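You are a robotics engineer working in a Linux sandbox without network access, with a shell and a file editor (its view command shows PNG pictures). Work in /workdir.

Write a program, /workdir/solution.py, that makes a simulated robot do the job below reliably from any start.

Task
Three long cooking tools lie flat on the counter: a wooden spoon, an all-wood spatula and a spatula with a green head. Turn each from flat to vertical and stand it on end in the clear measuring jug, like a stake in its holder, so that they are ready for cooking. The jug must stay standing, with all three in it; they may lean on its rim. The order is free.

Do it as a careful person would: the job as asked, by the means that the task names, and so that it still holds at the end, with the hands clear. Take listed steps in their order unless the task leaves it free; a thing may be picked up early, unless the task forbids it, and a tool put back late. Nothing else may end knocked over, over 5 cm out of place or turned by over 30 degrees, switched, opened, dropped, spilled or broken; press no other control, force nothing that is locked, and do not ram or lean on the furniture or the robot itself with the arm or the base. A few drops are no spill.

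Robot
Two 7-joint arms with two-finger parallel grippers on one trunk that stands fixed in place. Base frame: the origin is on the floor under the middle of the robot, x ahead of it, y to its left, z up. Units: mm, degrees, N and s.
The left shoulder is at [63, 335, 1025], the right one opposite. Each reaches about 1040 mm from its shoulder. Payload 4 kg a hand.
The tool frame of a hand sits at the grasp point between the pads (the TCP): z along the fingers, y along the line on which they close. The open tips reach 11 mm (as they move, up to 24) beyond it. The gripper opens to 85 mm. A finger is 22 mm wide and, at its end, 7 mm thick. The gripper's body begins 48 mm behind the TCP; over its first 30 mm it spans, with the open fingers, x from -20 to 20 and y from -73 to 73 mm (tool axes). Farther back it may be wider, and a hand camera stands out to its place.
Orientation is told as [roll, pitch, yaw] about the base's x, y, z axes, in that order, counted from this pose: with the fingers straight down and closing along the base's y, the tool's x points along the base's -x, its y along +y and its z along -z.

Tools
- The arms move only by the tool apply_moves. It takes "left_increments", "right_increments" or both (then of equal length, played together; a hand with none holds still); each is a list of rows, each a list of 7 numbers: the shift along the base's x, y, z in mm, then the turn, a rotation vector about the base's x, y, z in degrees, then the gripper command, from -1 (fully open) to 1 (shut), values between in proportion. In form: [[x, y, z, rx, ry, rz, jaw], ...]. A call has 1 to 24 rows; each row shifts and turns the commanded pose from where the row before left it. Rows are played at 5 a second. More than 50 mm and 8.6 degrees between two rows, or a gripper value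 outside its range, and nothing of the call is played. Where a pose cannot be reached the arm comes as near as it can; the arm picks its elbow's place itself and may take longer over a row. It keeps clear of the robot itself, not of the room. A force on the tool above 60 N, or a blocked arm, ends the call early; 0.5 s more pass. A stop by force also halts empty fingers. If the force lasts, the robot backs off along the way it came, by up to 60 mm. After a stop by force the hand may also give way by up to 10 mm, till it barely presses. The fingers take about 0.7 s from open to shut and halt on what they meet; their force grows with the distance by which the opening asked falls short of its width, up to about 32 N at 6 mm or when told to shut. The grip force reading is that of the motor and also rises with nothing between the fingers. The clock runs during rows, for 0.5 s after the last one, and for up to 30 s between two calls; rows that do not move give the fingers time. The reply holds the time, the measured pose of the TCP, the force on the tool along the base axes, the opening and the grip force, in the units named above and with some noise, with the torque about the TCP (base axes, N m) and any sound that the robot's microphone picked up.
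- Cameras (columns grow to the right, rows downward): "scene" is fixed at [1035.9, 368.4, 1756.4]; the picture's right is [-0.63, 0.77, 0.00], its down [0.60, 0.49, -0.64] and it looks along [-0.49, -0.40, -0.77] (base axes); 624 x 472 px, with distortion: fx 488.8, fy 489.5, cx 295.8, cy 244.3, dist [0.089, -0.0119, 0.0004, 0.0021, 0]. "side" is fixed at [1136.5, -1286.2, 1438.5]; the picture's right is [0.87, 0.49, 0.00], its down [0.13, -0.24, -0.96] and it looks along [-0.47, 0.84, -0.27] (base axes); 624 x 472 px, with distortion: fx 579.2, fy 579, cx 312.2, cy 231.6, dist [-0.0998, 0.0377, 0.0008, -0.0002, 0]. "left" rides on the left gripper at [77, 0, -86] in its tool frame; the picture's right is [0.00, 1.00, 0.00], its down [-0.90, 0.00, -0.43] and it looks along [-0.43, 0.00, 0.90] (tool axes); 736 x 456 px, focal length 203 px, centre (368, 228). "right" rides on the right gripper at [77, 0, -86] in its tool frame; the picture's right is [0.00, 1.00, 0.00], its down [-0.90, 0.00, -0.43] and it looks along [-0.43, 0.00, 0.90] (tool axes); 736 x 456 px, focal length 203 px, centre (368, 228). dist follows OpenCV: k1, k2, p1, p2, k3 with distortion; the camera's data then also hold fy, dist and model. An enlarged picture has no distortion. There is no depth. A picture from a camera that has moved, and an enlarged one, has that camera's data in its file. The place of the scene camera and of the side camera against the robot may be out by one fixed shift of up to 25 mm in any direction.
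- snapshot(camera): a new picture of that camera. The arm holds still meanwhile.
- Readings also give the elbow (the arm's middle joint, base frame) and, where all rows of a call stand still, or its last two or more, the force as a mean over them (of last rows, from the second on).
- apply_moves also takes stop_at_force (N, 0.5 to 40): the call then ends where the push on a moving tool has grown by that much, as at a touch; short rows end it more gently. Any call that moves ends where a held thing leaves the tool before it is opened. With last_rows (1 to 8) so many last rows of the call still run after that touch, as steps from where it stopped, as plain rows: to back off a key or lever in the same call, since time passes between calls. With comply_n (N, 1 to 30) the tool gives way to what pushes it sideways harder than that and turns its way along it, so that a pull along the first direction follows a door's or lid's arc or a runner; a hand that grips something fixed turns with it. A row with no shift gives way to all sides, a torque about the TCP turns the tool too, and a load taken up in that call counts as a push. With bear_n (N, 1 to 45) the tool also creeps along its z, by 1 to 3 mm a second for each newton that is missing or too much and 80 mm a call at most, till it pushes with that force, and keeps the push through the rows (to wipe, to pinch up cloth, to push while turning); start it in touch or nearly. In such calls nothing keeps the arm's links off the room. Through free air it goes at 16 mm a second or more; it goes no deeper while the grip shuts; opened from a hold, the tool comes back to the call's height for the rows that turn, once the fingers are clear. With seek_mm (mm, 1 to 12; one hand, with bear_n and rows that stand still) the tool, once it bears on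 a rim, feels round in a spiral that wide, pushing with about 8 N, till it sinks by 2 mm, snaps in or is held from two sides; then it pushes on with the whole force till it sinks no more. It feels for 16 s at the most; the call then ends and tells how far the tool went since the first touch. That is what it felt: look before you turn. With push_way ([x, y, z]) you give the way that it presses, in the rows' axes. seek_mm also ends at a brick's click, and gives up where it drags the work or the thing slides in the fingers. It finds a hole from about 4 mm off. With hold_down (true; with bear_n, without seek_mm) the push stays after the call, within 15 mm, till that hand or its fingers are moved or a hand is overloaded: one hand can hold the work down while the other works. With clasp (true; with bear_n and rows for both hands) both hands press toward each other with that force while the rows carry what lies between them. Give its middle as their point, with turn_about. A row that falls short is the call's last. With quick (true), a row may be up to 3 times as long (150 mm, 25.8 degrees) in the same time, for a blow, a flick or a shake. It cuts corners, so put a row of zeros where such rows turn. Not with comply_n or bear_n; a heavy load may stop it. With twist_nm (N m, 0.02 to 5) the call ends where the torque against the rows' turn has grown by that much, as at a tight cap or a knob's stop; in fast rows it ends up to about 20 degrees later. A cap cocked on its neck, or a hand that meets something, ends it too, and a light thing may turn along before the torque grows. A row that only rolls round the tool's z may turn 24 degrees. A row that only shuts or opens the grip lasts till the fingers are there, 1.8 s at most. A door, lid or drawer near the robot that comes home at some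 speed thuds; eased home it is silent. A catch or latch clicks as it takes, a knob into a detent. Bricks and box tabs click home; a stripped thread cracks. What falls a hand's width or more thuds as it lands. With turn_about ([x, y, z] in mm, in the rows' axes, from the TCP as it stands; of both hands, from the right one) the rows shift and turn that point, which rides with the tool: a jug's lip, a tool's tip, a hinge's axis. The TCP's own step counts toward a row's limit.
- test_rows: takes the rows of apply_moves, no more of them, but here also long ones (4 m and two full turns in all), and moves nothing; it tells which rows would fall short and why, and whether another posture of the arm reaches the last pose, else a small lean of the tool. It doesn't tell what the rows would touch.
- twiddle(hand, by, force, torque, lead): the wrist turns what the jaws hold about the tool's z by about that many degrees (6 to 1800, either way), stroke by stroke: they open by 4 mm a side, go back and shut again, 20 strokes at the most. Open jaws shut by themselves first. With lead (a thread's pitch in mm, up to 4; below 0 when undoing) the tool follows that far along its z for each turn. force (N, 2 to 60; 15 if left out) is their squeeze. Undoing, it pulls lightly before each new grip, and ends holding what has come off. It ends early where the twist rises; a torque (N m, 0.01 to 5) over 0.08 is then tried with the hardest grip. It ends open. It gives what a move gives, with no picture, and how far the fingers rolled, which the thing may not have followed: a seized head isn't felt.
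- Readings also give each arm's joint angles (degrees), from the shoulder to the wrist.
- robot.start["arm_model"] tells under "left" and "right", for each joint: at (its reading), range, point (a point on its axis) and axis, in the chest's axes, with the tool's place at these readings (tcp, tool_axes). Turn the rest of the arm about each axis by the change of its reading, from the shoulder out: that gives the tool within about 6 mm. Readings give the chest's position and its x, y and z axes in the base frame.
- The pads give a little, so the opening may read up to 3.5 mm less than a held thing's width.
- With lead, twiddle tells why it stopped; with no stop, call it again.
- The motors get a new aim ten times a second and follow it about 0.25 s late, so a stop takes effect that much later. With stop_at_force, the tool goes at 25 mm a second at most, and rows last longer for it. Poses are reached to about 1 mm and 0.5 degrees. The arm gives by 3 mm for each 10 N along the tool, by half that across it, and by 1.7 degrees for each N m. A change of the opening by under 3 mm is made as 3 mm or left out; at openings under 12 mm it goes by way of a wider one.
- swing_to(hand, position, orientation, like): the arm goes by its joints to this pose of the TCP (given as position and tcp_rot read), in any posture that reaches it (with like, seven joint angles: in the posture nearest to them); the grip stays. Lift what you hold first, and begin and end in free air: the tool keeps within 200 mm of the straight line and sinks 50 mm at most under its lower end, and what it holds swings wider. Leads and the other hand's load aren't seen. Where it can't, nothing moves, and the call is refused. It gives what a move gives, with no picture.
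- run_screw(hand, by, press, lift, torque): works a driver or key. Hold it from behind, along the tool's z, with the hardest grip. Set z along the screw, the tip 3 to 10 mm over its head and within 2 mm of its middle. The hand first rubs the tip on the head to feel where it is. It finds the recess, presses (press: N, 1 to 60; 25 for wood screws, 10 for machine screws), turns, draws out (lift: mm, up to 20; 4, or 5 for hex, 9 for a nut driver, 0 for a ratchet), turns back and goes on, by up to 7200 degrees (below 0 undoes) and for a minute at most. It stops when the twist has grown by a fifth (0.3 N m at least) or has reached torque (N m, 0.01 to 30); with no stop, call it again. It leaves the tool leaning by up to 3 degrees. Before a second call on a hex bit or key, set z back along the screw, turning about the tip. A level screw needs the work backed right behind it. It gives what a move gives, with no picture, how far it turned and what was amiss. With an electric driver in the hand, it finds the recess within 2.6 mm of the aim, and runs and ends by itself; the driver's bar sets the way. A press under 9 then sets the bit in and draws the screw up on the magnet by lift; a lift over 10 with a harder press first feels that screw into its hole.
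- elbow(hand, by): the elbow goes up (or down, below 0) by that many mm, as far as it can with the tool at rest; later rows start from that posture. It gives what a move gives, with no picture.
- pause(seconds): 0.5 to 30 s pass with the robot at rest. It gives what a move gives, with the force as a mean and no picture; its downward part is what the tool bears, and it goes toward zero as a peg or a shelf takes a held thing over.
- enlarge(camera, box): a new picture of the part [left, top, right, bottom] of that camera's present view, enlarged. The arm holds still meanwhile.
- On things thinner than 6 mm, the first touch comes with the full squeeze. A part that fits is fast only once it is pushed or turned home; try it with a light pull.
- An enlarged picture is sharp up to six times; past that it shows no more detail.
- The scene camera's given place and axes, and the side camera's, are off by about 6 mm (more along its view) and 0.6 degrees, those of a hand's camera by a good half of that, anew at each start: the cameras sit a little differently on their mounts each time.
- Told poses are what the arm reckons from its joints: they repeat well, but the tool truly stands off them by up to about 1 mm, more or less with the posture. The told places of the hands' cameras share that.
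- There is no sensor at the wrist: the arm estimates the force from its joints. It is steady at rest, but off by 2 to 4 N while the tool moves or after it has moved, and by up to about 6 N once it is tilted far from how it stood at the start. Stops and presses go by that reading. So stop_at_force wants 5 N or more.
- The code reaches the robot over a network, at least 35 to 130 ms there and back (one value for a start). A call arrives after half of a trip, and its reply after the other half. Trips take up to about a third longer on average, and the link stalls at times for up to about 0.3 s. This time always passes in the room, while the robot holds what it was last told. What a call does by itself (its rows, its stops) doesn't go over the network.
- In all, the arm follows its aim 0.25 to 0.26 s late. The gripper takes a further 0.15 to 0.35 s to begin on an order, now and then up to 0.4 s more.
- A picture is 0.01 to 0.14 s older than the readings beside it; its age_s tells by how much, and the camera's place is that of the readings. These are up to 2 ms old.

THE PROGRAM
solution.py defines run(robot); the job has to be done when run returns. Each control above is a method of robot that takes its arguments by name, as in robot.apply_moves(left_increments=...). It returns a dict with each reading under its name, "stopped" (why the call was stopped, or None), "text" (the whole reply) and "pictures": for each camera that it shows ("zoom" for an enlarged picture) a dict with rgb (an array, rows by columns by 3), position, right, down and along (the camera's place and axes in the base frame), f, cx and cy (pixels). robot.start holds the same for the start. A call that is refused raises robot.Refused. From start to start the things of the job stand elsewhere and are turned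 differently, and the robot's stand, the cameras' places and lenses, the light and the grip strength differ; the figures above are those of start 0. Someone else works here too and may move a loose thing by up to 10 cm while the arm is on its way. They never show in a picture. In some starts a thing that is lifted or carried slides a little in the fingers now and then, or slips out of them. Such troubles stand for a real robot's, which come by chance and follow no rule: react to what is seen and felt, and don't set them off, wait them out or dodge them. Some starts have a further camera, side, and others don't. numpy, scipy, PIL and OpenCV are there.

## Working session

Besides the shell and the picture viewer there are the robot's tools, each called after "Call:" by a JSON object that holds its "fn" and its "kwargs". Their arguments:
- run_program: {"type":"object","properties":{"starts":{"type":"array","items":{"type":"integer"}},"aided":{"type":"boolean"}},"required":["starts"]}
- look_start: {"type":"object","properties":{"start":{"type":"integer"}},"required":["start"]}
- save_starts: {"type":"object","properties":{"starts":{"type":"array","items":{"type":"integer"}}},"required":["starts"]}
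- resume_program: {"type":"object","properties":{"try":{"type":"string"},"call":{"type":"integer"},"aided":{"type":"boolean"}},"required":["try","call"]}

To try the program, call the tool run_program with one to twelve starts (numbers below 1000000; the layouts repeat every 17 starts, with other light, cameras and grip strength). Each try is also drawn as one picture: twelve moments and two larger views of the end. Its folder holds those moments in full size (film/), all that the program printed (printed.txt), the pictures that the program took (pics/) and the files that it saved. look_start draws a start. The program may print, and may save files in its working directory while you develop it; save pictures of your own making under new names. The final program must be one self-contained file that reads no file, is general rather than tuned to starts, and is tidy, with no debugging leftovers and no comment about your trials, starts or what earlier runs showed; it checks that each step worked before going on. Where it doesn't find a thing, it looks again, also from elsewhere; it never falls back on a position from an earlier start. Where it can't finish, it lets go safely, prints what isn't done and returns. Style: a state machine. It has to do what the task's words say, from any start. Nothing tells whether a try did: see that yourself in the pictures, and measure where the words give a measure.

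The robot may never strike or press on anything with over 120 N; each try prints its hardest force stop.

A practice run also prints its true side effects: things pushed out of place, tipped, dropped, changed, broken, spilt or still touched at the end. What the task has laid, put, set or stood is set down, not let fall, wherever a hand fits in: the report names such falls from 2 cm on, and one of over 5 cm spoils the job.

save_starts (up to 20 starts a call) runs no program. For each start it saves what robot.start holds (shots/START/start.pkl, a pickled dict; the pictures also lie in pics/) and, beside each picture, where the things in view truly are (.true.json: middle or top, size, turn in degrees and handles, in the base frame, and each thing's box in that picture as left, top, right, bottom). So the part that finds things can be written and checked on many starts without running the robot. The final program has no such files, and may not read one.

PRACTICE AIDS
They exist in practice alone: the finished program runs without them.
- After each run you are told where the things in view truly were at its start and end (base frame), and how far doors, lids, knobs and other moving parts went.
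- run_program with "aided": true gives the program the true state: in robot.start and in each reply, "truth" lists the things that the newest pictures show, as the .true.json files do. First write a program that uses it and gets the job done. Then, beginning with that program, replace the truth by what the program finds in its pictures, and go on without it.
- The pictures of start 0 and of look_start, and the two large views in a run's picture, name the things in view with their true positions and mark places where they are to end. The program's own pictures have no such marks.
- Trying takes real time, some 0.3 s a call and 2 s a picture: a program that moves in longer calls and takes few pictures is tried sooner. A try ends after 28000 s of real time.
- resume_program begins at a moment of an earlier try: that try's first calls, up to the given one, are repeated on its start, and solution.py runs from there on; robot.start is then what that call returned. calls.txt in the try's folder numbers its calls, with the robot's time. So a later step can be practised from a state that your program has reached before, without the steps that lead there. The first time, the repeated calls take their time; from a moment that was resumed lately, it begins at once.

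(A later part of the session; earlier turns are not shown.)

```bash
cd /workdir; cat src/e_body.py src/f_machine.py
```

```text
# ----------------------------------------------------------------------------------- the robot

class Body:
    """The robot and its latest readings. A move that is refused or cut short raises Setback."""

    def __init__(self, robot):
        self.robot, self.readings = robot, dict(robot.start)
        self.arms = {side: Arm(robot.start, side) for side in SIDES}
        self.asked = dict.fromkeys(SIDES, JAW_OPEN)
        pictures = robot.start["pictures"]
        self.mounts = {side: np.linalg.inv(self.pose(side)) @ camera_pose(pictures[side]) for side in SIDES}
        self.lens_offsets = {side: lens_offset(pictures[side], self.pose(side)) for side in SIDES}

    def pose(self, side):
        axes = Rotation.from_euler("xyz", self.readings[side + "_tcp_rot"], degrees=True).as_matrix()
        return pose_of(axes @ FINGERS_DOWN, self.readings[side + "_position"])

    def posture(self, side):
        return np.array(self.readings[side + "_joint angles"])

    def opening(self, side):
        return self.readings[side + "_gripper_width"]

    def holds(self, side):
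        return self.asked[side] == 0 and self.opening(side) > 4

    def spheres(self, side):
        return self.arms[side].body(self.posture(side)[None], self.opening(side))[0]

    def order(self, control, **arguments):
        try:
            reply = getattr(self.robot, control)(**arguments)
        except self.robot.Refused as refusal:
            raise Setback(f"{control} was refused: {refusal}") from refusal
        self.readings.update(reply)
        return reply

    def play(self, side, steps, feel=None):
        """Play rows; tell whether they ended at a touch, which is allowed only with feel (N)."""
        held, jaw = self.holds(side), 1 - 2 * self.asked[side] / JAW_OPEN
        rows = [[*map(float, step), jaw] for step in steps]
        for first in range(0, len(rows), 24):
            stopped = self.order("apply_moves", **{side + "_increments": rows[first:first + 24]},
                                 **({"stop_at_force": feel} if feel else {}))["stopped"]
            if held and not self.holds(side):
                raise Setback("the tool slipped out of the fingers")
            if stopped and not (feel and "as much as was asked" in stopped):
                raise Setback(stopped)
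            if stopped:
                return True
        return False

    def slide(self, side, goal, stride=25.0, feel=None):
        """Move the hand in a straight line, by stride a row; tell whether it stopped at a touch."""
        now = self.pose(side)
        change = np.append(place(goal) - place(now), turn_between(now, goal))
        count = int(max(length(change[:3]) / stride, length(change[3:]) / 5)) + 1
        touched = self.play(side, [change / count] * count, feel)
        held_up = length(place(goal) - place(self.pose(side))) > 6
        if held_up and not feel:
            raise Setback("the hand fell short of its goal")
        return touched or held_up

    def move_by(self, side, shift, stride=25.0, feel=None):
        return self.slide(side, shifted(self.pose(side), shift), stride, feel)

    def set_jaws(self, side, opening):
        if opening != self.asked[side]:
            self.asked[side] = opening
            self.order("apply_moves", **{side + "_increments": [[0, 0, 0, 0, 0, 0, 1 - 2 * opening / JAW_OPEN]]})

    def swing(self, side, posture, halvings=3):
        """Swing the arm by its joints to a posture; in halves, where the robot will not do it in one."""
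        held, pose = self.holds(side), self.arms[side].forward(posture[None])[0][0]
        angles = Rotation.from_matrix(pose[:3, :3] @ FINGERS_DOWN).as_euler("xyz", degrees=True)
        try:
            stopped = self.order("swing_to", hand=side, position=place(pose).tolist(),
                                 orientation=angles.tolist(), like=posture.tolist())["stopped"]
        except Setback:
            if not halvings:
                raise
            self.swing(side, (self.posture(side) + posture) / 2, halvings - 1)
            return self.swing(side, posture, halvings - 1)
        if held and not self.holds(side):
            raise Setback("the tool slipped out of the fingers")
        if stopped or length(place(pose) - place(self.pose(side))) > 10:
            raise Setback(stopped or "the arm fell short of its goal")

    def follow(self, side, postures):
        """Go through postures in legs short enough for the arm to keep to their line."""
        for end in postures:
            legs = int(np.abs((end - self.posture(side)) * (1, 1, 1, 1, 1, 1.6, 0.8)).max() / 50) + 1
            for posture in np.linspace(self.posture(side), end, legs + 1)[1:]:
                self.swing(side, posture)

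    def look(self, side, at):
        """A view through a hand's camera, enlarged so as just to hold the given points."""
        whole = self.robot.start["pictures"][side]
        pixels, size = project(whole, self.pose(side) @ self.mounts[side], at), whole["rgb"].shape[1::-1]
        low = np.clip(pixels.min(axis=0) - 8, 0, np.subtract(size, 80))
        box = np.append(low, np.clip(pixels.max(axis=0) + 8, low + 80, size))
        picture = self.order("enlarge", camera=side, box=box.astype(int).tolist())["pictures"]["zoom"]
        return View(picture, self.lens_offsets[side], np.vstack([self.spheres(arm) for arm in SIDES]))


# --------------------------------------------------------------------------- the state machine

LOOKOUTS = (                # for each hand: the place of its lens, its azimuth and its pitch
    {"left": ((500, 170, 1370), -5, 65), "right": ((500, -150, 1370), 5, 65)},
    {"left": ((560, 360, 1350), -45, 60), "right": ((560, -330, 1350), 45, 60)},
    {"left": ((400, 120, 1290), 0, 50), "right": ((400, -200, 1290), 0, 50)},
)
MOST_SETBACKS, MOST_TRIES = 12, 18
TOUCH, BUMP = 6.0, 10.0     # N


class Machine:
    """Each state is a method that does one step, checks it and returns the next state.

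    survey -> choose -> approach -> grasp -> carry -> aim -> insert -> release -> choose ... -> survey -> report

    A tool that lies the wrong way round goes from carry to lay_down first. A setback leads by
    recover, and by lay_down if a tool is still held, to a new survey; too many lead to give_up.
    """

    def __init__(self, robot):
        self.body, self.room, self.job = Body(robot), Room(), None
        self.setbacks = self.tries = 0

    def run(self):
        state = self.survey
        while state:
            try:
                state = state()
            except Setback as setback:
                print(f"Setback in {state.__name__}: {setback}")
                self.setbacks += 1
                state = self.recover if self.setbacks <= MOST_SETBACKS else self.give_up

    # The states.

    def survey(self):
        """Take the hands clear and find the jug and the tools, from other places too if one is missing."""
        room, self.job = self.room, None
        found, stood = {}, []
        for lookout in LOOKOUTS:
            self.go_to_lookout(lookout)
            views = [self.body.look(side, WORKTOP) for side in SIDES]
            jug = self.jug_in(views, WORKTOP)
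            if jug is None:
                continue
            room.put_jug(jug)
            flat, upright = find_tools(views, jug, {tool: room.poses[tool] for tool in room.stood})
            if len(flat) + len(upright) > len(found):
                found, stood = {**flat, **upright}, list(upright)
            if len(found) == len(TOOLS):
                break
        if not found:
            raise Setback("the jug or the tools were not found")
        room.poses, room.stood = found, stood
        return self.choose if room.waiting() else self.report

    def choose(self):
        """Decide on the next tool, the hand and the hold for it, and its place in the jug."""
        self.job = None
        if not self.room.waiting():
            return self.survey
        self.tries += 1
        if self.tries > MOST_TRIES:
            return self.give_up
        self.room.mark_out()
        self.job = next_job(self.room, self.body.arms)
        return self.approach

    def approach(self):
        """Post the other hand where it can watch, and bring the open hand over the tool."""
        body, room, job = self.body, self.room, self.job
        arm, watcher = body.arms[job.side], OTHER[job.side]
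        goal = shifted(job.goal, room.jug.centre if job.into_jug else 0)
        hover = self.posture_over(job.hand_for(room.poses[job.tool]), HOVER)
        over = self.posture_over(job.hand_for(goal), RISE if job.into_jug else HOVER, hover)
        low = arm.settle(over[None], job.hand_for(goal)[None])[0][0]
        job.stage = stage_for(room, arm, job, over) if job.into_jug else over
        busy = arm.body(np.array([hover, (hover + job.stage) / 2, job.stage, over, low]), PICK_OPENING, job.load)
        staged = arm.forward(job.stage[None])[0][0] @ job.grip
        targets = carry_points(np.array([staged, goal, shifted(goal, UP * RISE)]), 0.7 * job.tool.ends).reshape(-1, 3)
        screens = busy[2:4, FINGER_SPHERES:-len(job.load)].reshape(-1, 4)
        self.travel(watcher, post_for(room, body.arms[watcher], body.posture(watcher), targets,
                                      azimuth_of(goal[:3, 2]), np.vstack([*busy, body.spheres(job.side)]), screens))
        body.set_jaws(job.side, 2 * job.tool.section(job.tool.holds[0])[0] + 21)
        self.travel(job.side, hover)
        return self.grasp

    def grasp(self):
        """Sink the fingers round the handle till they feel the worktop, look once more, and shut."""
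        body, room, job = self.body, self.room, self.job
        if self.see_lying() > 25:
            return self.choose
        hold = job.hand_for(room.poses[job.tool])
        aside = hold[:3, 1] * np.sign(hold[1, 1])
        for offset in (0, 7, -7):
            if self.feel_worktop(shifted(hold, offset * aside)) < 4:
                break
        if self.see_lying() > 8:
            body.move_by(job.side, UP * HOVER)
            return self.choose
        job.bed = body.pose(job.side)
        job.grip = squared(np.linalg.inv(job.bed) @ room.poses[job.tool])
        body.set_jaws(job.side, 0)
        width = body.opening(job.side)
        if not 7 < width < 22:
            body.set_jaws(job.side, PICK_OPENING)
            raise Setback(f"the fingers shut to {width:.0f} mm, which is no handle")
        return self.carry

    def carry(self):
        """Lift the tool and take it to the jug, turning it head down on the way, or to its new bed."""
        job = self.job
        self.draw_out()
        self.body.move_by(job.side, UP * HOVER, stride=15)
        self.travel(job.side, job.stage, job.load)
        if job.into_jug:
            return self.aim
        job.bed = job.hand_for(job.goal)
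        self.room.turned.append(job.tool)
        return self.lay_down

    def aim(self):
        """See how the tool hangs in the fingers and where the jug is, and bring the one over the other."""
        body, room, job = self.body, self.room, self.job
        self.see_hanging()
        self.jug_has_moved()
        slots = slots_for(job.tool)
        apart = length(carry_points(slots, job.tool.ends) - carry_points(job.goal, job.tool.ends))[:, 1]
        costs = slot_costs(room, body.arms[job.side], job.tool, job.grip)
        costs += apart / 25 + length(turn_between(slots, job.goal)) / 30
        if np.isinf(costs.min()):
            raise Setback("no way into the jug with this hold")
        job.goal = slots[costs.argmin()]
        self.travel(job.side, self.posture_over(self.hand_at(0), RISE, body.posture(job.side)), job.load)
        return self.insert

    def insert(self):
        """Lower the tool into the jug, looking on the way, till it stands on the floor."""
        body, job = self.body, self.job
        for height in (RISE - 70, 25):
            self.see_hanging()
            if self.jug_has_moved():
                self.lift_clear()
                return self.aim
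            body.slide(job.side, self.hand_at(self.foot_height()), stride=8)
            if body.slide(job.side, self.hand_at(height), feel=BUMP):
                raise Setback("the tool met something on its way down")
        if not body.slide(job.side, self.hand_at(-30), stride=2.5, feel=TOUCH):
            raise Setback("the tool did not meet the floor of the jug")
        return self.release

    def release(self):
        """Let go, draw back, and see that the tool stands in the jug, and those before it still do."""
        body, room, job = self.body, self.room, self.job
        room.poses[job.tool] = shifted(job.goal, room.jug.centre)
        room.stood.append(job.tool)
        self.let_go()
        self.jug_has_moved()
        views = [body.look(side, room.jug.box(310)) for side in SIDES]
        for tool in room.stood:
            pose, quality = fit_standing(tool, views, room.jug, room.poses[tool])
            if quality <= 0:
                raise Setback(f"the {tool.name} is not seen standing")
            room.poses[tool] = pose
        return self.choose

    def lay_down(self):
        """Set the held tool flat on the worktop and let go."""
        body, job = self.body, self.job
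        droop = max(0, COUNTER - place(job.bed @ job.grip)[2])
        self.travel(job.side, self.posture_over(job.bed, HOVER + droop, body.posture(job.side)), job.load)
        body.slide(job.side, shifted(job.bed, UP * 15), stride=15)
        body.slide(job.side, shifted(job.bed, UP * -14), stride=2.5, feel=TOUCH)
        self.let_go()
        return self.survey

    def recover(self):
        """Get the working hand out of whatever it is in, and avoid the hold that failed."""
        job = self.job
        if job is None:
            return self.survey
        self.room.failed.append(job)
        with suppress(Setback):
            if self.body.holds(job.side):
                self.lift_clear()
            else:
                self.let_go()
        return self.lay_down if self.body.holds(job.side) else self.survey

    def give_up(self):
        """Set down a tool that is still held, in its bed or else right below, and take the hands away."""
        body, job = self.body, self.job
        for step in (self.lift_clear, self.lay_down, self.sink_to_touch):
            if job and body.holds(job.side):
                with suppress(Setback):
                    step()
        with suppress(Setback):
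            if job:
                self.let_go()
            self.go_to_lookout(LOOKOUTS[0])
        return self.report

    def report(self):
        missing = [tool.name for tool in TOOLS if tool not in self.room.stood]
        print("Not standing in the jug: " + ", ".join(missing) if missing else "All three tools stand in the jug.")

    # Moving.

    def travel(self, side, goal, load=None):
        body, room = self.body, self.room
        others = np.vstack([body.spheres(OTHER[side]), room.tool_spheres(room.stood)])
        body.follow(side, route(room, body.arms[side], body.posture(side), goal, body.opening(side), others, load))

    def go_to_lookout(self, lookout):
        """Bring both hands to a lookout, first the one that is farther across the middle."""
        body, room = self.body, self.room
        for side in sorted(SIDES, key=lambda s: place(body.pose(s))[1] * np.sign(body.arms[s].shoulder[1])):
            hand = looking(*(np.array([value], float) for value in lookout[side]))
            (posture,), (cost,) = reach(room, body.arms[side], hand, 0, room.tool_spheres(room.stood))
            if np.isfinite(cost):
                self.travel(side, posture)

    def posture_over(self, hand, rise, near=None):
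        """A posture that holds the working hand this far over a pose, like the posture near if that can be."""
        room = self.room
        for like in (near, None):
            (posture,), (cost,) = reach(room, self.body.arms[self.job.side], hand[None], rise,
                                        room.tool_spheres(room.stood), like)
            if np.isfinite(cost):
                return posture
        raise Setback("the hand cannot get there")

    def hand_at(self, height):
        """The pose of the hand that holds the tool this high over its slot."""
        return self.job.hand_for(shifted(self.job.goal, self.room.jug.centre + UP * height))

    def foot_height(self):
        return place(self.body.pose(self.job.side) @ self.job.grip)[2] - JUG_FLOOR

    def feel_worktop(self, hold):
        """Sink the open fingers till they touch and ease off; tell how far over the hold they then are."""
        body, side = self.body, self.job.side
        body.slide(side, shifted(hold, UP * 40))
        if (body.slide(side, shifted(hold, UP * 20), feel=BUMP)
                or body.slide(side, shifted(hold, UP * -16), stride=2.5, feel=TOUCH)):
            body.move_by(side, UP * 2)
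        else:
            body.slide(side, hold)
        return place(body.pose(side))[2] - place(hold)[2]

    def draw_out(self):
        """Slide the held tool aside if the jug is in the way of lifting it."""
        room, job = self.room, self.job
        shifts = np.vstack([np.zeros(3), *(out * heading(np.arange(0, 360, 30)) for out in (15, 30, 45, 60))])
        gaps = room.clear_above(job.tool, shifted(room.poses[job.tool], shifts), room.stood)
        best = (5 * tightness(gaps, 8) + length(shifts) / 60).argmin()
        if best:
            self.body.move_by(job.side, shifts[best] + 2 * UP, stride=8)

    def lift_clear(self):
        """Lift the held tool out of the jug, or off the worktop."""
        upright = (self.body.pose(self.job.side) @ self.job.grip)[2, 0] > 0.8
        self.body.move_by(self.job.side, UP * max(0, (RISE if upright else HOVER) - self.foot_height()))

    def sink_to_touch(self):
        side = self.job.side
        self.body.move_by(side, UP * (COUNTER - place(self.body.pose(side))[2]), feel=TOUCH)

    def let_go(self):
        """Open the working hand and take it off the handle: upward at the worktop, backward at the jug."""
        body, side = self.body, self.job.side
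        body.set_jaws(side, PICK_OPENING)
        hand = body.pose(side)
        if place(hand)[2] < COUNTER + HOVER:
            body.move_by(side, UP * HOVER)
        elif length((place(hand) - self.room.jug.centre)[:2]) < 2 * JUG_RIM_RADIUS:
            body.move_by(side, np.maximum(-75 * hand[:3, 2], (-75, -75, 0)), stride=15)

    # Looking.

    def see_lying(self):
        """Look at the job's tool from the working hand; tell how far its handle is from where it was."""
        tool, before = self.job.tool, self.room.poses[self.job.tool]
        view = self.body.look(self.job.side, carry_points(before, grid((-30, tool.size + 40), (-60, 60), (0,))))
        pose, quality = refit_lying(tool, view, before, 105)
        if quality < GLIMPSED:
            raise Setback(f"the {tool.name} is not where it was")
        self.room.poses[tool] = pose
        handle = np.outer((tool.neck, tool.holds[0]), (1, 0, 0))
        return length((carry_points(np.linalg.inv(before) @ pose, handle) - handle) / (3, 1, 1)).max()

    def see_hanging(self):
        """Look at the held tool from the watching hand and note how it sits in the fingers."""
        body, job = self.body, self.job
        hand = body.pose(job.side)
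        near = carry_points(hand @ job.grip, grid((-30, job.tool.size + 20), (-40, 40), (-70, 70)))
        grip = find_held(job.tool, body.look(OTHER[job.side], near), hand, job.grip)
        if grip is None:
            raise Setback(f"the {job.tool.name} is not seen in the hand")
        job.grip = grip

    def jug_in(self, views, region):
        """The jug as these views show it behind the tools, or None; where it has not moved it has not turned."""
        room, job = self.room, self.job
        for view in views:
            view.blot(room.tool_spheres(room.stood) + (0, 0, 0, 2), view.haze)
            if job and self.body.holds(job.side):
                view.blot(spheres_at(self.body.pose(job.side), job.load) + (0, 0, 0, 2), view.haze)
        jug = find_jug(views, region, room.jug)
        if jug and room.jug and length(jug.centre - room.jug.centre) < SAME_PLACE:
            jug.handle = room.jug.handle
        return jug

    def jug_has_moved(self):
        """Look at the jug from the watching hand. Of a slight shift only the part across the view is sure."""
        known = self.room.jug
        region = known.centre + grid((-125, 125), (-125, 125), (0,))
        view = self.body.look(OTHER[self.job.side], np.vstack([region, known.box(160)]))
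        jug = self.jug_in([view], region)
        if jug is None:
            raise Setback("the jug is not where it was")
        shift, across = jug.centre - known.centre, unit(np.cross(UP, known.centre - place(view.pose)))
        if length(shift) < SAME_PLACE:
            jug.centre = known.centre + 0.5 * (shift @ across) * across
        self.room.put_jug(jug)
        return length(shift) >= SAME_PLACE


def run(robot):
    warnings.filterwarnings("ignore", "Gimbal lock")
    Machine(robot).run()
```

View /workdir/runs/013_start47/film.png

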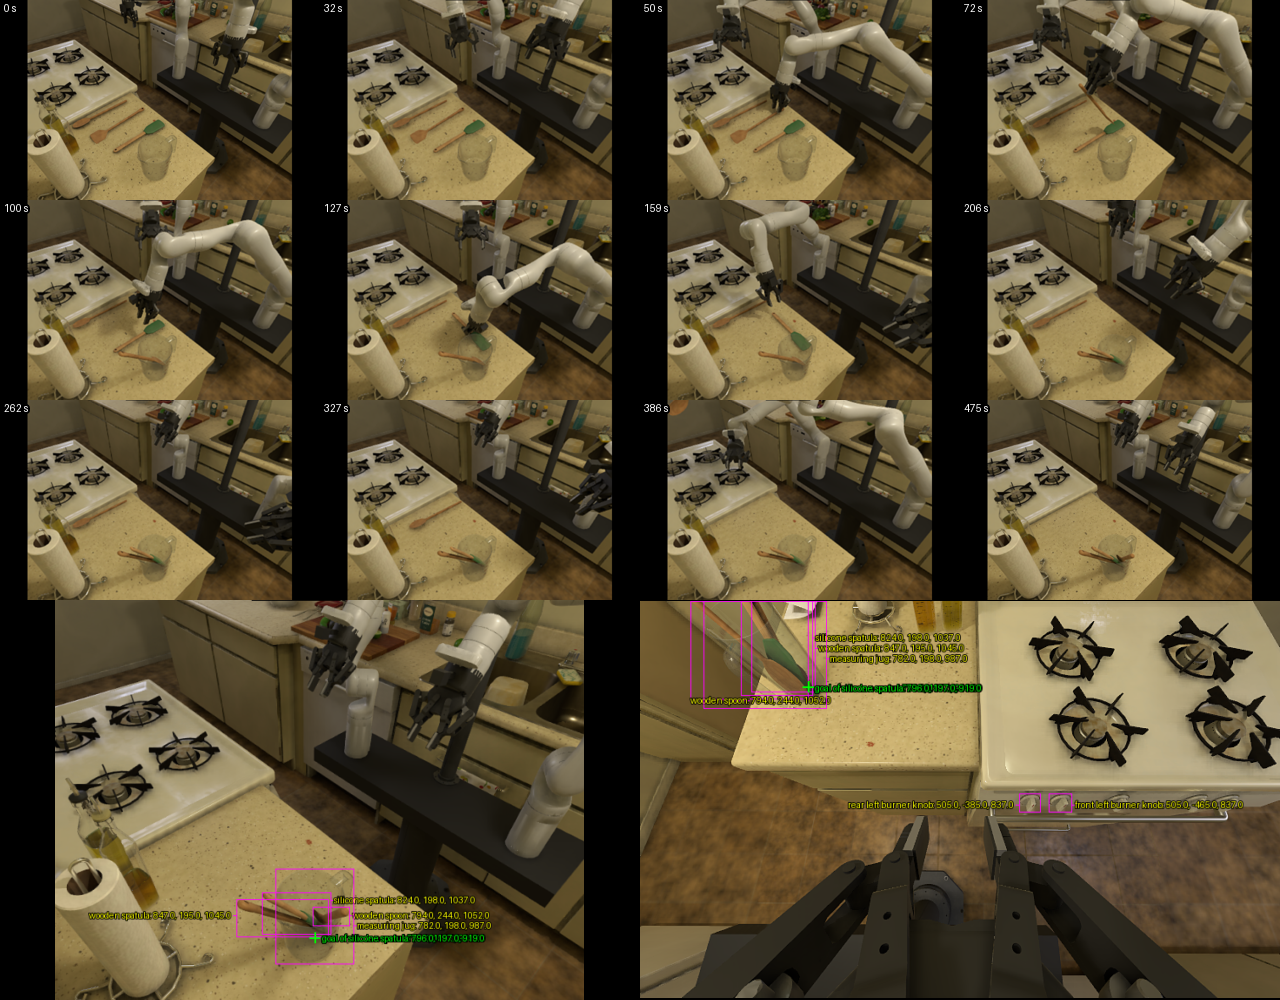

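```bash
cd /workdir; ls runs/013_start47 runs/013_start47/film; cat runs/013_start47/trace.txt | cut -c1-220 | tail -80; cat runs/013_start47/printed.txt; cat x_log.py; cat logs.py
```

```text
runs/013_start47:
calls.txt
film
film.png
log.pkl
pics
printed.txt
solution.py
trace.txt

runs/013_start47/film:
00_0s.png
01_32s.png
02_50s.png
03_72s.png
04_100s.png
05_127s.png
06_159s.png
07_206s.png
08_262s.png
09_327s.png
10_386s.png
11_475s.png
AIM 393.3
      pic 44 {'camera': 'right', 'box': [101, 0, 311, 268]}
    * find_held a 20.8 was 20.0 tip [-232.    0.  111.] was [-233.    0.  108.] q 0.51
      pic 45 {'camera': 'right', 'box': [227, 179, 362, 313]}
    * find_jug (array([799., 208.]), np.float64(174.0)) q 0.49
      swing_to left 395.9 [ 772.   75. 1280.] [  32.   42.  -15.   30. -122.  -75.  116.] off 1.0 F [2.8, 3.5, -1.2] w 12.5  
      swing_to left 398.1 [ 781.  121. 1338.] [  20.   37.  -31.   31. -118.  -72.  118.] off 2.0 F [3.7, 2.4, -1.9] w 12.5  
      swing_to left 399.4 [ 802.  266. 1337.] [  11.   37.  -29.   32. -116.  -74.  120.] off 1.0 F [3.9, 1.5, -1.6] w 12.5  
INSERT 399.4
      pic 46 {'camera': 'right', 'box': [184, 0, 320, 224]}
    * find_held a 20.8 was 20.8 tip [-231.    0.  111.] was [-232.    0.  111.] q 0.49
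      pic 47 {'camera': 'right', 'box': [225, 180, 361, 314]}
    * find_jug (array([799., 208.]), np.float64(177.0)) q 0.51
      apply_moves left 400.5 [ 801.  266. 1337.] [  11.   37.  -29.   31. -116.  -74.  120.] off 1 F [4.8, 2.5, -1.9] w 12.5  
      apply_moves left 403.9 [ 800.  266. 1268.] [   7.   33.  -28.   52. -114.  -64.  106.] off 3 F [4.2, 2.0, 0.9] w 12.5  
      pic 48 {'camera': 'right', 'box': [198, 51, 323, 251]}
    * find_held a 20.6 was 20.8 tip [-230.   -0.  110.] was [-231.    0.  111.] q 0.49
      pic 49 {'camera': 'right', 'box': [224, 180, 360, 315]}
    * find_jug (array([797., 208.]), np.float64(177.0)) q 0.47
      apply_moves left 405.0 [ 799.  265. 1267.] [   7.   34.  -28.   52. -113.  -65.  105.] off 1 F [4.7, 3.8, 2.8] w 12.5  
      apply_moves left 408.5 [ 799.  266. 1194.] [   6.   33.  -26.   65. -109.  -57.   94.] off 3 F [3.7, 2.4, 0.1] w 12.5  
      apply_moves left 411.7 [ 799.  266. 1168.] [   6.   34.  -25.   69. -106.  -54.   88.] off 22 F [5.3, 2.9, 1.0] w 12.5 stopped in row 13 (left hand): the force on the tool changed by as much as was asked; the  
RELEASE 411.7
      apply_moves left 413.8 [ 799.  265. 1170.] [   6.   34.  -25.   69. -106.  -55.   88.] off 1 F [5.2, 1.3, 0.5] w 40.3  
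      apply_moves left 415.5 [ 740.  238. 1207.] [   9.   27.  -27.   74. -108.  -60.   87.] off 6 F [5.0, 3.4, -2.1] w 40.3  
      pic 50 {'camera': 'right', 'box': [224, 180, 360, 315]}
    * find_jug (array([797., 208.]), np.float64(240.0)) q 0.5
      pic 51 {'camera': 'left', 'box': [297, 126, 656, 456]}
      pic 52 {'camera': 'right', 'box': [195, 120, 331, 286]}
    * fit_standing green spatula q 0.22
    * fit_standing wooden spoon q 0.32
   -> wooden spoon STANDS [ 796.  249. 1058.] az 58 lean 26.0
   -> green spatula STANDS [ 823.  199. 1039.] az 3 lean 27.0
CHOOSE 415.5
SURVEY 415.5
      swing_to right 418.5 [ 845. -231. 1278.] [ -6.  32.   0.  76.  71. -40. -56.] off 1.0 F [-0.7, 1.8, 1.8] w 40.3  
      swing_to right 420.8 [ 850. -252. 1338.] [  4.  25.   2.  74.  58.  -9. -51.] off 2.0 F [0.7, -0.1, 1.4] w 40.3  
      swing_to right 423.4 [ 786. -252. 1336.] [ 10.  18.  -3.  72.  43.  24. -42.] off 3.0 F [1.5, 1.6, 1.0] w 40.3  
      swing_to right 425.8 [ 658. -210. 1293.] [ 21.  10.  -1.  71.  27.  54. -33.] off 1.0 F [0.3, 2.1, 1.2] w 40.3  
      swing_to right 428.1 [ 466. -153. 1260.] [ 24.   3.  -7.  69.  11.  85. -25.] off 7.0 F [0.6, 1.7, 2.1] w 40.3  
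      swing_to left 430.4 [ 734.  209. 1278.] [ 14.  18. -17.  88. -89. -43.  70.] off 0.0 F [5.4, 2.5, -0.4] w 40.3  
      swing_to left 432.4 [ 690.  168. 1283.] [ 18.   9.  -9. 101. -70. -26.  53.] off 0.0 F [4.4, 3.6, 1.4] w 40.3  
      swing_to left 434.4 [ 657.   49. 1352.] [ 16.   6. -10.  93. -64.  -0.  46.] off 7.0 F [4.9, 4.2, 0.4] w 40.3  
      swing_to left 436.5 [ 582.  -14. 1378.] [ 22.   3.  -2.  84. -46.  26.  26.] off 4.0 F [5.3, 3.9, -0.3] w 40.3  
      swing_to left 438.5 [ 499.  -10. 1368.] [ 22.   0.  -1.  76. -34.  53.  11.] off 4.0 F [4.6, 3.7, 3.2] w 40.3  
      swing_to left 440.5 [ 480.   61. 1290.] [ 23.   1.  -2.  74. -12.  68.  -5.] off 2.0 F [3.2, 2.0, 0.9] w 40.3  
      swing_to left 442.3 [ 467.  174. 1260.] [ 25.   2.  -3.  70.   9.  84. -22.] off 3.0 F [3.6, 0.3, 0.2] w 40.3  
      pic 53 {'camera': 'left', 'box': [227, 0, 620, 279]}
      pic 54 {'camera': 'right', 'box': [103, 0, 498, 278]}
    * find_jug (array([801., 201.]), np.float64(177.0)) q 0.57
    * fit_standing green spatula q 0.09
    * fit_standing wooden spoon q 0.23
    * search_lying wooden spatula [ 497. -383.  921.] q [0.03, -0.03]
    * fit_standing wooden spatula q 0.05
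      swing_to right 448.0 [ 508. -239. 1233.] [ 6.  7.  1. 68. -8. 87. 18.] off 4.0 F [-0.8, 1.8, 2.2] w 40.3  
      swing_to right 450.9 [ 543. -347. 1237.] [-18.  12.   1.  65. -27.  89.  61.] off 1.0 F [-0.6, 1.0, 1.7] w 40.3  
      swing_to left 453.8 [ 511.  262. 1234.] [ 2.  8.  0. 67. -9. 88. 21.] off 1.0 F [1.9, 0.3, 2.1] w 40.3  
      swing_to left 456.7 [ 543.  377. 1237.] [-22.  14.   0.  63. -28.  91.  65.] off 0.0 F [3.3, 0.9, -0.6] w 40.3  
      pic 55 {'camera': 'left', 'box': [202, 0, 647, 319]}
      pic 56 {'camera': 'right', 'box': [88, 0, 531, 316]}
    * find_jug (array([800., 199.]), np.float64(177.0)) q 0.22
    * fit_standing green spatula q 0.09
    * fit_standing wooden spoon q 0.19
    * search_lying wooden spatula [973. 109. 921.] q [0.05, 0.0]
    * fit_standing wooden spatula q 0.03
      swing_to right 462.7 [ 456. -254. 1183.] [ 3. -2. -9. 87.  1. 74.  5.] off 10.0 F [0.7, 0.0, 0.8] w 40.3  
      swing_to right 466.3 [ 397. -200. 1174.] [ 41. -17.  -1. 110.  30.  59. -51.] off 3.0 F [-0.4, 1.4, 0.9] w 40.3  
      swing_to left 469.2 [ 493.  268. 1184.] [-0.  6. -4. 77. -6. 82. 20.] off 5.0 F [3.9, 1.4, 1.0] w 40.3  
      swing_to left 472.1 [ 442.  196. 1165.] [ 15.  -1. -15.  90.  15.  73. -22.] off 15.0 F [4.3, 2.5, 0.0] w 40.3  
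      swing_to left 475.1 [ 396.  120. 1175.] [ 59.  -8.   2. 104.  37.  66. -67.] off 2.0 F [4.7, 2.3, -1.1] w 40.3  
      pic 57 {'camera': 'left', 'box': [195, 26, 653, 277]}
      pic 58 {'camera': 'right', 'box': [19, 26, 475, 277]}
    * find_jug (array([804., 204.]), np.float64(180.0)) q 0.48
    * fit_standing green spatula q 0.03
    * fit_standing wooden spoon q 0.2
    * search_lying wooden spatula [947. 277. 921.] q [0.08, -0.06]
    * fit_standing wooden spatula q 0.07
   -> green spatula STANDS [ 828.  198. 1039.] az 3 lean 27.0
   -> wooden spoon STANDS [ 800.  247. 1058.] az 60 lean 27.0
REPORT 475.1
wooden spatula left a=20 g=251 facing=0 lean=0 cost=1.2 
green spatula left a=-20 g=105 facing=-180 lean=-94 cost=3.3 TURN
green spatula right a=20 g=240 facing=0 lean=180 cost=9.2 
Setback in release: the wooden spatula is not seen standing
wooden spoon right a=150 g=112 facing=-180 lean=176 cost=1.4 TURN
wooden spoon left a=20 g=258 facing=29 lean=75 cost=10.1 
Not standing in the jug: wooden spatula
t 475.1


# ---- dev: logging
import pickle, time, sys
np.set_printoptions(precision=0, suppress=True, linewidth=170)
NAMES={'green spatula':'silicone spatula','wooden spatula':'wooden spatula','wooden spoon':'wooden spoon'}
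TRUTH={}; LOG=[]; STATE=['']; TRACE=open('trace.txt','w')
def note(*a): print(*a,file=TRACE,flush=True)
def absorb(r):
    for t in r.get('truth') or []: TRUTH[t['name']+('_top' if 'top' in t else '')]=t
_order=Body.order
def order(self,control,**kw):
    try: r=_order(self,control,**kw)
    except Setback as e: note('      refused',control,str(e)[:100]); raise
    absorb(r)
    if control in('snapshot','enlarge'):
        p=dict(list(r['pictures'].values())[0]); rgb=p.pop('rgb'); p['png']=cv2.imencode('.png',rgb)[1]
        m=MACHINE[-1]
        LOG.append(dict(state=STATE[0],camera=kw['camera'],picture=p,truth=dict(TRUTH),fresh=[t['name'] for t in r.get('truth') or []],offsets=self.lens_offsets,
            hands={s:self.pose(s) for s in SIDES},postures={s:self.posture(s) for s in SIDES},openings={s:self.opening(s) for s in SIDES},
            job=m.job and dict(tool=m.job.tool.name,side=m.job.side,grip=m.job.grip.copy(),goal=m.job.goal.copy()),
            poses={t.name:q.copy() for t,q in m.room.poses.items()},stood=[t.name for t in m.room.stood],jug=m.room.jug and (m.room.jug.centre.copy(),m.room.jug.handle),caller=sys._getframe(2).f_code.co_name))
        note('      pic',len(LOG)-1,kw)
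    else:
        s=kw.get('hand') or [k for k in SIDES if k+'_increments' in kw][0]
        note('     ',control,s,r['time_s'],place(self.pose(s)),self.posture(s),'off',np.abs(self.posture(s)-kw['like']).max().round() if 'like' in kw else len(kw[s+'_increments']),'F',r[s+'_force'],'w',r[s+'_gripper_width'],(r['stopped'] or '')[:90],r.get('heard') or '')
    return r
Body.order=order
MACHINE=[]
def tilt_of(g): return np.degrees(np.arctan2(-g[2,0],g[0,0]))
def traced(name):
    f=getattr(Machine,name)
    def g(self):
        STATE[0]=name; note(name.upper(),self.body.readings['time_s'])
        try: r=f(self)
        except Setback as e: note('  SETBACK',e); raise
        if name=='choose' and self.job and r==self.approach:
            j=self.job
            t=f"{j.tool.name} {j.side} a={tilt_of(j.grip):.0f} g={np.linalg.inv(j.grip)[0,3]:.0f} facing={azimuth_of(j.goal[:3,2]):.0f} lean={azimuth_of(j.goal[:3,0]):.0f} cost={j.cost:.1f} {'' if j.into_jug else 'TURN'}"
            note('  ',t); print(t)
        if name=='grasp' and r==self.choose: print('moved')
        if name=='insert' and r==self.aim: print('jug moved')
        if name in('survey','release'):
            for t,p in self.room.poses.items(): note('   ->',t.name,'STANDS' if t in self.room.stood else 'lies',place(p)+p[:3,0]*t.size/2,'az',round(azimuth_of(p[:3,0])),'lean',np.degrees(np.arccos(p[2,0])).round())
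        return r
    g.__name__=name; setattr(Machine,name,g)
for _n in 'survey choose approach grasp carry aim insert release lay_down recover give_up report'.split(): traced(_n)
def watched(name,text):
    f=globals()[name]
    def g(*a,**k):
        r=f(*a,**k); note('    *',name,*text(r,*a,**k)); return r
    globals()[name]=g
QUAL=[0]; _fit=fit
def fit(*a,**k):
    r=_fit(*a,**k); QUAL[0]=round(float(r[1]),2); return r
watched('find_jug',lambda r,*a:(r and (r.centre[:2],r.handle),'q',QUAL[0]))
watched('find_held',lambda r,t,v,h,g:(None,QUAL[0]) if r is None else ('a',tilt_of(r).round(1),'was',tilt_of(g).round(1),'tip',place(r),'was',place(g),'q',QUAL[0]))
watched('fit_standing',lambda r,t,*a:(t.name,'q',QUAL[0]))
watched('search_lying',lambda r,t,*a:(t.name,place(r[0][0])+r[0][0][:3,0]*t.size/2,'q',[round(float(q),2) for q in r[1]]))
_see=Machine.see_lying
def see_lying(self,*a,**k):
    r=_see(self,*a,**k); note('    * see_lying',round(float(r),1),'q',QUAL[0]); return r
Machine.see_lying=see_lying
def run(robot):
    warnings.filterwarnings("ignore", "Gimbal lock")
    absorb(robot.start); m=Machine(robot); MACHINE.append(m); note('offsets',m.body.lens_offsets)
    try: m.run()
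    finally:
        pickle.dump(LOG,open('log.pkl','wb')); print('t',m.body.readings['time_s'])
import pickle,cv2,numpy as np,sys
def load(run):
    L=pickle.load(open(f'/workdir/runs/{run}/log.pkl','rb'))
    return L
def pic(e):
    p=dict(e['picture']); p['rgb']=cv2.imdecode(p.pop('png'),1); return p
def sheet(ims,out,cols=3,w=660):
    ims=[cv2.resize(i,(w,int(w*456/736)),interpolation=cv2.INTER_AREA) for i in ims]
    while len(ims)%cols: ims.append(ims[0]*0)
    cv2.imwrite(out,np.vstack([np.hstack(ims[i:i+cols]) for i in range(0,len(ims),cols)])[...,::-1])
if __name__=='__main__':
    ims=[]
    for a in sys.argv[1:]:
        run,ns=a.split(':'); L=load(run)
        for n in map(int,ns.split(',')):
            im=pic(L[n])['rgb'].copy(); cv2.putText(im,f"{run} #{n} {L[n]['state']} {L[n]['caller']}",(5,20),0,.6,(255,255,0),1); ims.append(im)
    sheet(ims,'/tmp/s.png')
```

```bash
cd /workdir; grep -n -A14 "^RELEASE" runs/013_start47/trace.txt | grep -E "RELEASE|pic|fit_st|STANDS|SETBACK" | cut -c1-150; python logs.py 013_start47:51,52,53,54,55,56; for s in 50 52 53 54 55 57 59 60 64 66 67; do echo "== $s"; cat runs/013_start$s/printed.txt; tail -4 runs/013_start$s/trace.txt | grep STANDS; done
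```

```text
69:RELEASE 86.8
72-      pic 10 {'camera': 'right', 'box': [232, 148, 361, 277]}
74-      pic 11 {'camera': 'left', 'box': [161, 129, 568, 456]}
75-      pic 12 {'camera': 'right', 'box': [194, 86, 335, 252]}
76-    * fit_standing wooden spatula q 0.09
78-   -> wooden spatula STANDS [ 827.  195. 1061.] az 1 lean 17.0
171:RELEASE 194.2
174-      pic 25 {'camera': 'left', 'box': [343, 134, 502, 301]}
176-      pic 26 {'camera': 'left', 'box': [373, 40, 576, 265]}
177-      pic 27 {'camera': 'right', 'box': [272, 120, 461, 370]}
178-    * fit_standing wooden spatula q -0.09
179-  SETBACK the wooden spatula is not seen standing
359:RELEASE 411.7
362-      pic 50 {'camera': 'right', 'box': [224, 180, 360, 315]}
364-      pic 51 {'camera': 'left', 'box': [297, 126, 656, 456]}
365-      pic 52 {'camera': 'right', 'box': [195, 120, 331, 286]}
366-    * fit_standing green spatula q 0.22
367-    * fit_standing wooden spoon q 0.32
368-   -> wooden spoon STANDS [ 796.  249. 1058.] az 58 lean 26.0
369-   -> green spatula STANDS [ 823.  199. 1039.] az 3 lean 27.0
== 50
green spatula left a=20 g=240 facing=-15 lean=-15 cost=0.1 
wooden spatula right a=-10 g=216 facing=30 lean=-150 cost=3.8 
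wooden spoon right a=20 g=258 facing=15 lean=105 cost=1.8 
All three tools stand in the jug.
t 236.9
   -> green spatula STANDS [ 819.   88. 1048.] az -13 lean 12.0
   -> wooden spatula STANDS [ 726.   75. 1066.] az -149 lean 13.0
   -> wooden spoon STANDS [ 756.  148. 1064.] az 110 lean 15.0
== 52
wooden spatula right a=-10 g=239 facing=60 lean=60 cost=2.4 
wooden spoon right a=-0 g=250 facing=30 lean=-60 cost=3.3 
Setback in carry: the tool slipped out of the fingers
wooden spoon right a=20 g=258 facing=30 lean=-60 cost=5.3 
green spatula right a=20 g=240 facing=15 lean=-165 cost=5.2 
All three tools stand in the jug.
t 288.8
   -> wooden spatula STANDS [ 635.  182. 1067.] az 70 lean 15.0
   -> wooden spoon STANDS [ 629.   93. 1065.] az -75 lean 14.0
   -> green spatula STANDS [ 564.  127. 1049.] az -164 lean 12.0
== 53
wooden spatula right a=-20 g=235 facing=30 lean=30 cost=4.9 
wooden spoon right a=10 g=254 facing=-0 lean=-90 cost=3.2 
green spatula left a=-0 g=232 facing=-30 lean=150 cost=5.0 
All three tools stand in the jug.
t 249.8
   -> wooden spatula STANDS [ 871.  186. 1062.] az 36 lean 14.0
   -> wooden spoon STANDS [ 812.  111. 1064.] az -106 lean 14.0
   -> green spatula STANDS [ 784.  188. 1050.] az 149 lean 13.0
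== 54
wooden spatula right a=-10 g=239 facing=75 lean=75 cost=1.2 
green spatula left a=20 g=240 facing=30 lean=-150 cost=0.3 
wooden spoon right a=10 g=254 facing=74 lean=-60 cost=4.2 
Setback in grasp: the wooden spoon is not where it was
wooden spoon left a=20 g=258 facing=45 lean=-45 cost=1.2 
Setback in survey: swing_to was refused: it found no way there; nothing moved
All three tools stand in the jug.
t 336.7
   -> wooden spatula STANDS [ 653.  340. 1064.] az 86 lean 14.0
   -> green spatula STANDS [ 596.  266. 1050.] az -163 lean 11.0
   -> wooden spoon STANDS [ 680.  251. 1064.] az -44 lean 16.0
== 55
green spatula left a=20 g=240 facing=15 lean=15 cost=0.1 
wooden spatula right a=30 g=255 facing=60 lean=-120 cost=0.3 
Setback in grasp: the wooden spatula is not where it was
wooden spatula left a=20 g=251 facing=-30 lean=150 cost=0.4 
wooden spoon right a=20 g=258 facing=15 lean=-75 cost=0.7 
All three tools stand in the jug.
t 276.6
   -> green spatula STANDS [ 838.  234. 1051.] az 14 lean 10.0
   -> wooden spatula STANDS [ 744.  241. 1062.] az 150 lean 12.0
   -> wooden spoon STANDS [ 805.  167. 1064.] az -75 lean 16.0
== 57
green spatula left a=20 g=240 facing=0 lean=0 cost=0.1 
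wooden spatula right a=10 g=247 facing=45 lean=-135 cost=0.1 
wooden spoon right a=-10 g=96 facing=-180 lean=-72 cost=1.7 TURN
wooden spoon right a=10 g=254 facing=15 lean=105 cost=0.7 
All three tools stand in the jug.
t 310.9
   -> green spatula STANDS [ 713.  186. 1052.] az -5 lean 9.0
   -> wooden spatula STANDS [ 626.  150. 1065.] az -136 lean 14.0
   -> wooden spoon STANDS [ 641.  234. 1063.] az 99 lean 16.0
== 59
green spatula left a=20 g=240 facing=0 lean=0 cost=1.4 
wooden spatula right a=20 g=251 facing=0 lean=180 cost=0.3 
wooden spoon right a=10 g=254 facing=59 lean=-75 cost=4.0 
All three tools stand in the jug.
t 232.3
   -> green spatula STANDS [ 838.  191. 1051.] az -24 lean 9.0
   -> wooden spatula STANDS [ 816.  143. 1059.] az -83 lean 14.0
   -> wooden spoon STANDS [ 818.  142. 1060.] az -83 lean 14.0
== 60
green spatula left a=20 g=240 facing=30 lean=30 cost=0.1 
Setback in grasp: the green spatula is not where it was
green spatula left a=30 g=227 facing=-15 lean=-15 cost=2.1 
wooden spoon left a=20 g=258 facing=-45 lean=-135 cost=1.4 
wooden spatula right a=-20 g=90 facing=-180 lean=85 cost=4.0 TURN
wooden spatula left a=10 g=224 facing=-45 lean=135 cost=3.2 
Setback in carry: the tool slipped out of the fingers
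wooden spatula left a=10 g=224 facing=-45 lean=135 cost=5.0 
All three tools stand in the jug.
t 392.4
   -> green spatula STANDS [ 786.  276. 1050.] az -13 lean 11.0
   -> wooden spoon STANDS [ 700.  241. 1061.] az -134 lean 19.0
   -> wooden spatula STANDS [ 700.  324. 1065.] az 137 lean 10.0
== 64
wooden spatula left a=20 g=251 facing=0 lean=0 cost=0.9 
green spatula left a=-30 g=147 facing=-180 lean=-94 cost=4.7 TURN
Setback in carry: the tool slipped out of the fingers
green spatula left a=-150 g=147 facing=-180 lean=-93 cost=6.3 TURN
green spatula right a=-0 g=215 facing=45 lean=45 cost=14.2 
wooden spoon right a=150 g=112 facing=-180 lean=176 cost=1.4 TURN
wooden spoon left a=30 g=262 facing=-30 lean=60 cost=8.5 
All three tools stand in the jug.
t 437.6
   -> wooden spatula STANDS [ 743.  204. 1063.] az 144 lean 17.0
   -> green spatula STANDS [ 781.  144. 1050.] az -107 lean 10.0
   -> wooden spoon STANDS [ 807.  240. 1064.] az 85 lean 15.0
== 66
green spatula right a=-10 g=109 facing=-180 lean=109 cost=1.5 TURN
green spatula left a=20 g=240 facing=15 lean=15 cost=0.5 
Setback in grasp: the green spatula is not where it was
green spatula left a=10 g=236 facing=15 lean=15 cost=1.7 
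wooden spatula right a=-10 g=216 facing=60 lean=-120 cost=4.6 
wooden spoon right a=-10 g=246 facing=30 lean=120 cost=18.5 
All three tools stand in the jug.
t 364.9
   -> green spatula STANDS [ 777.  169. 1050.] az 39 lean 9.0
   -> wooden spatula STANDS [ 698.  106. 1058.] az -125 lean 20.0
   -> wooden spoon STANDS [ 705.  200. 1063.] az 118 lean 17.0
== 67
green spatula left a=20 g=240 facing=-15 lean=-15 cost=0.1 
wooden spatula right a=-10 g=216 facing=90 lean=-90 cost=7.4 
wooden spoon right a=170 g=104 facing=-180 lean=158 cost=0.6 TURN
wooden spoon left a=30 g=262 facing=-30 lean=60 cost=1.8 
All three tools stand in the jug.
t 279.3
   -> green spatula STANDS [ 720.  107. 1050.] az 163 lean 12.0
   -> wooden spatula STANDS [ 755.   47. 1066.] az -104 lean 10.0
   -> wooden spoon STANDS [ 777.  141. 1065.] az 72 lean 15.0
```

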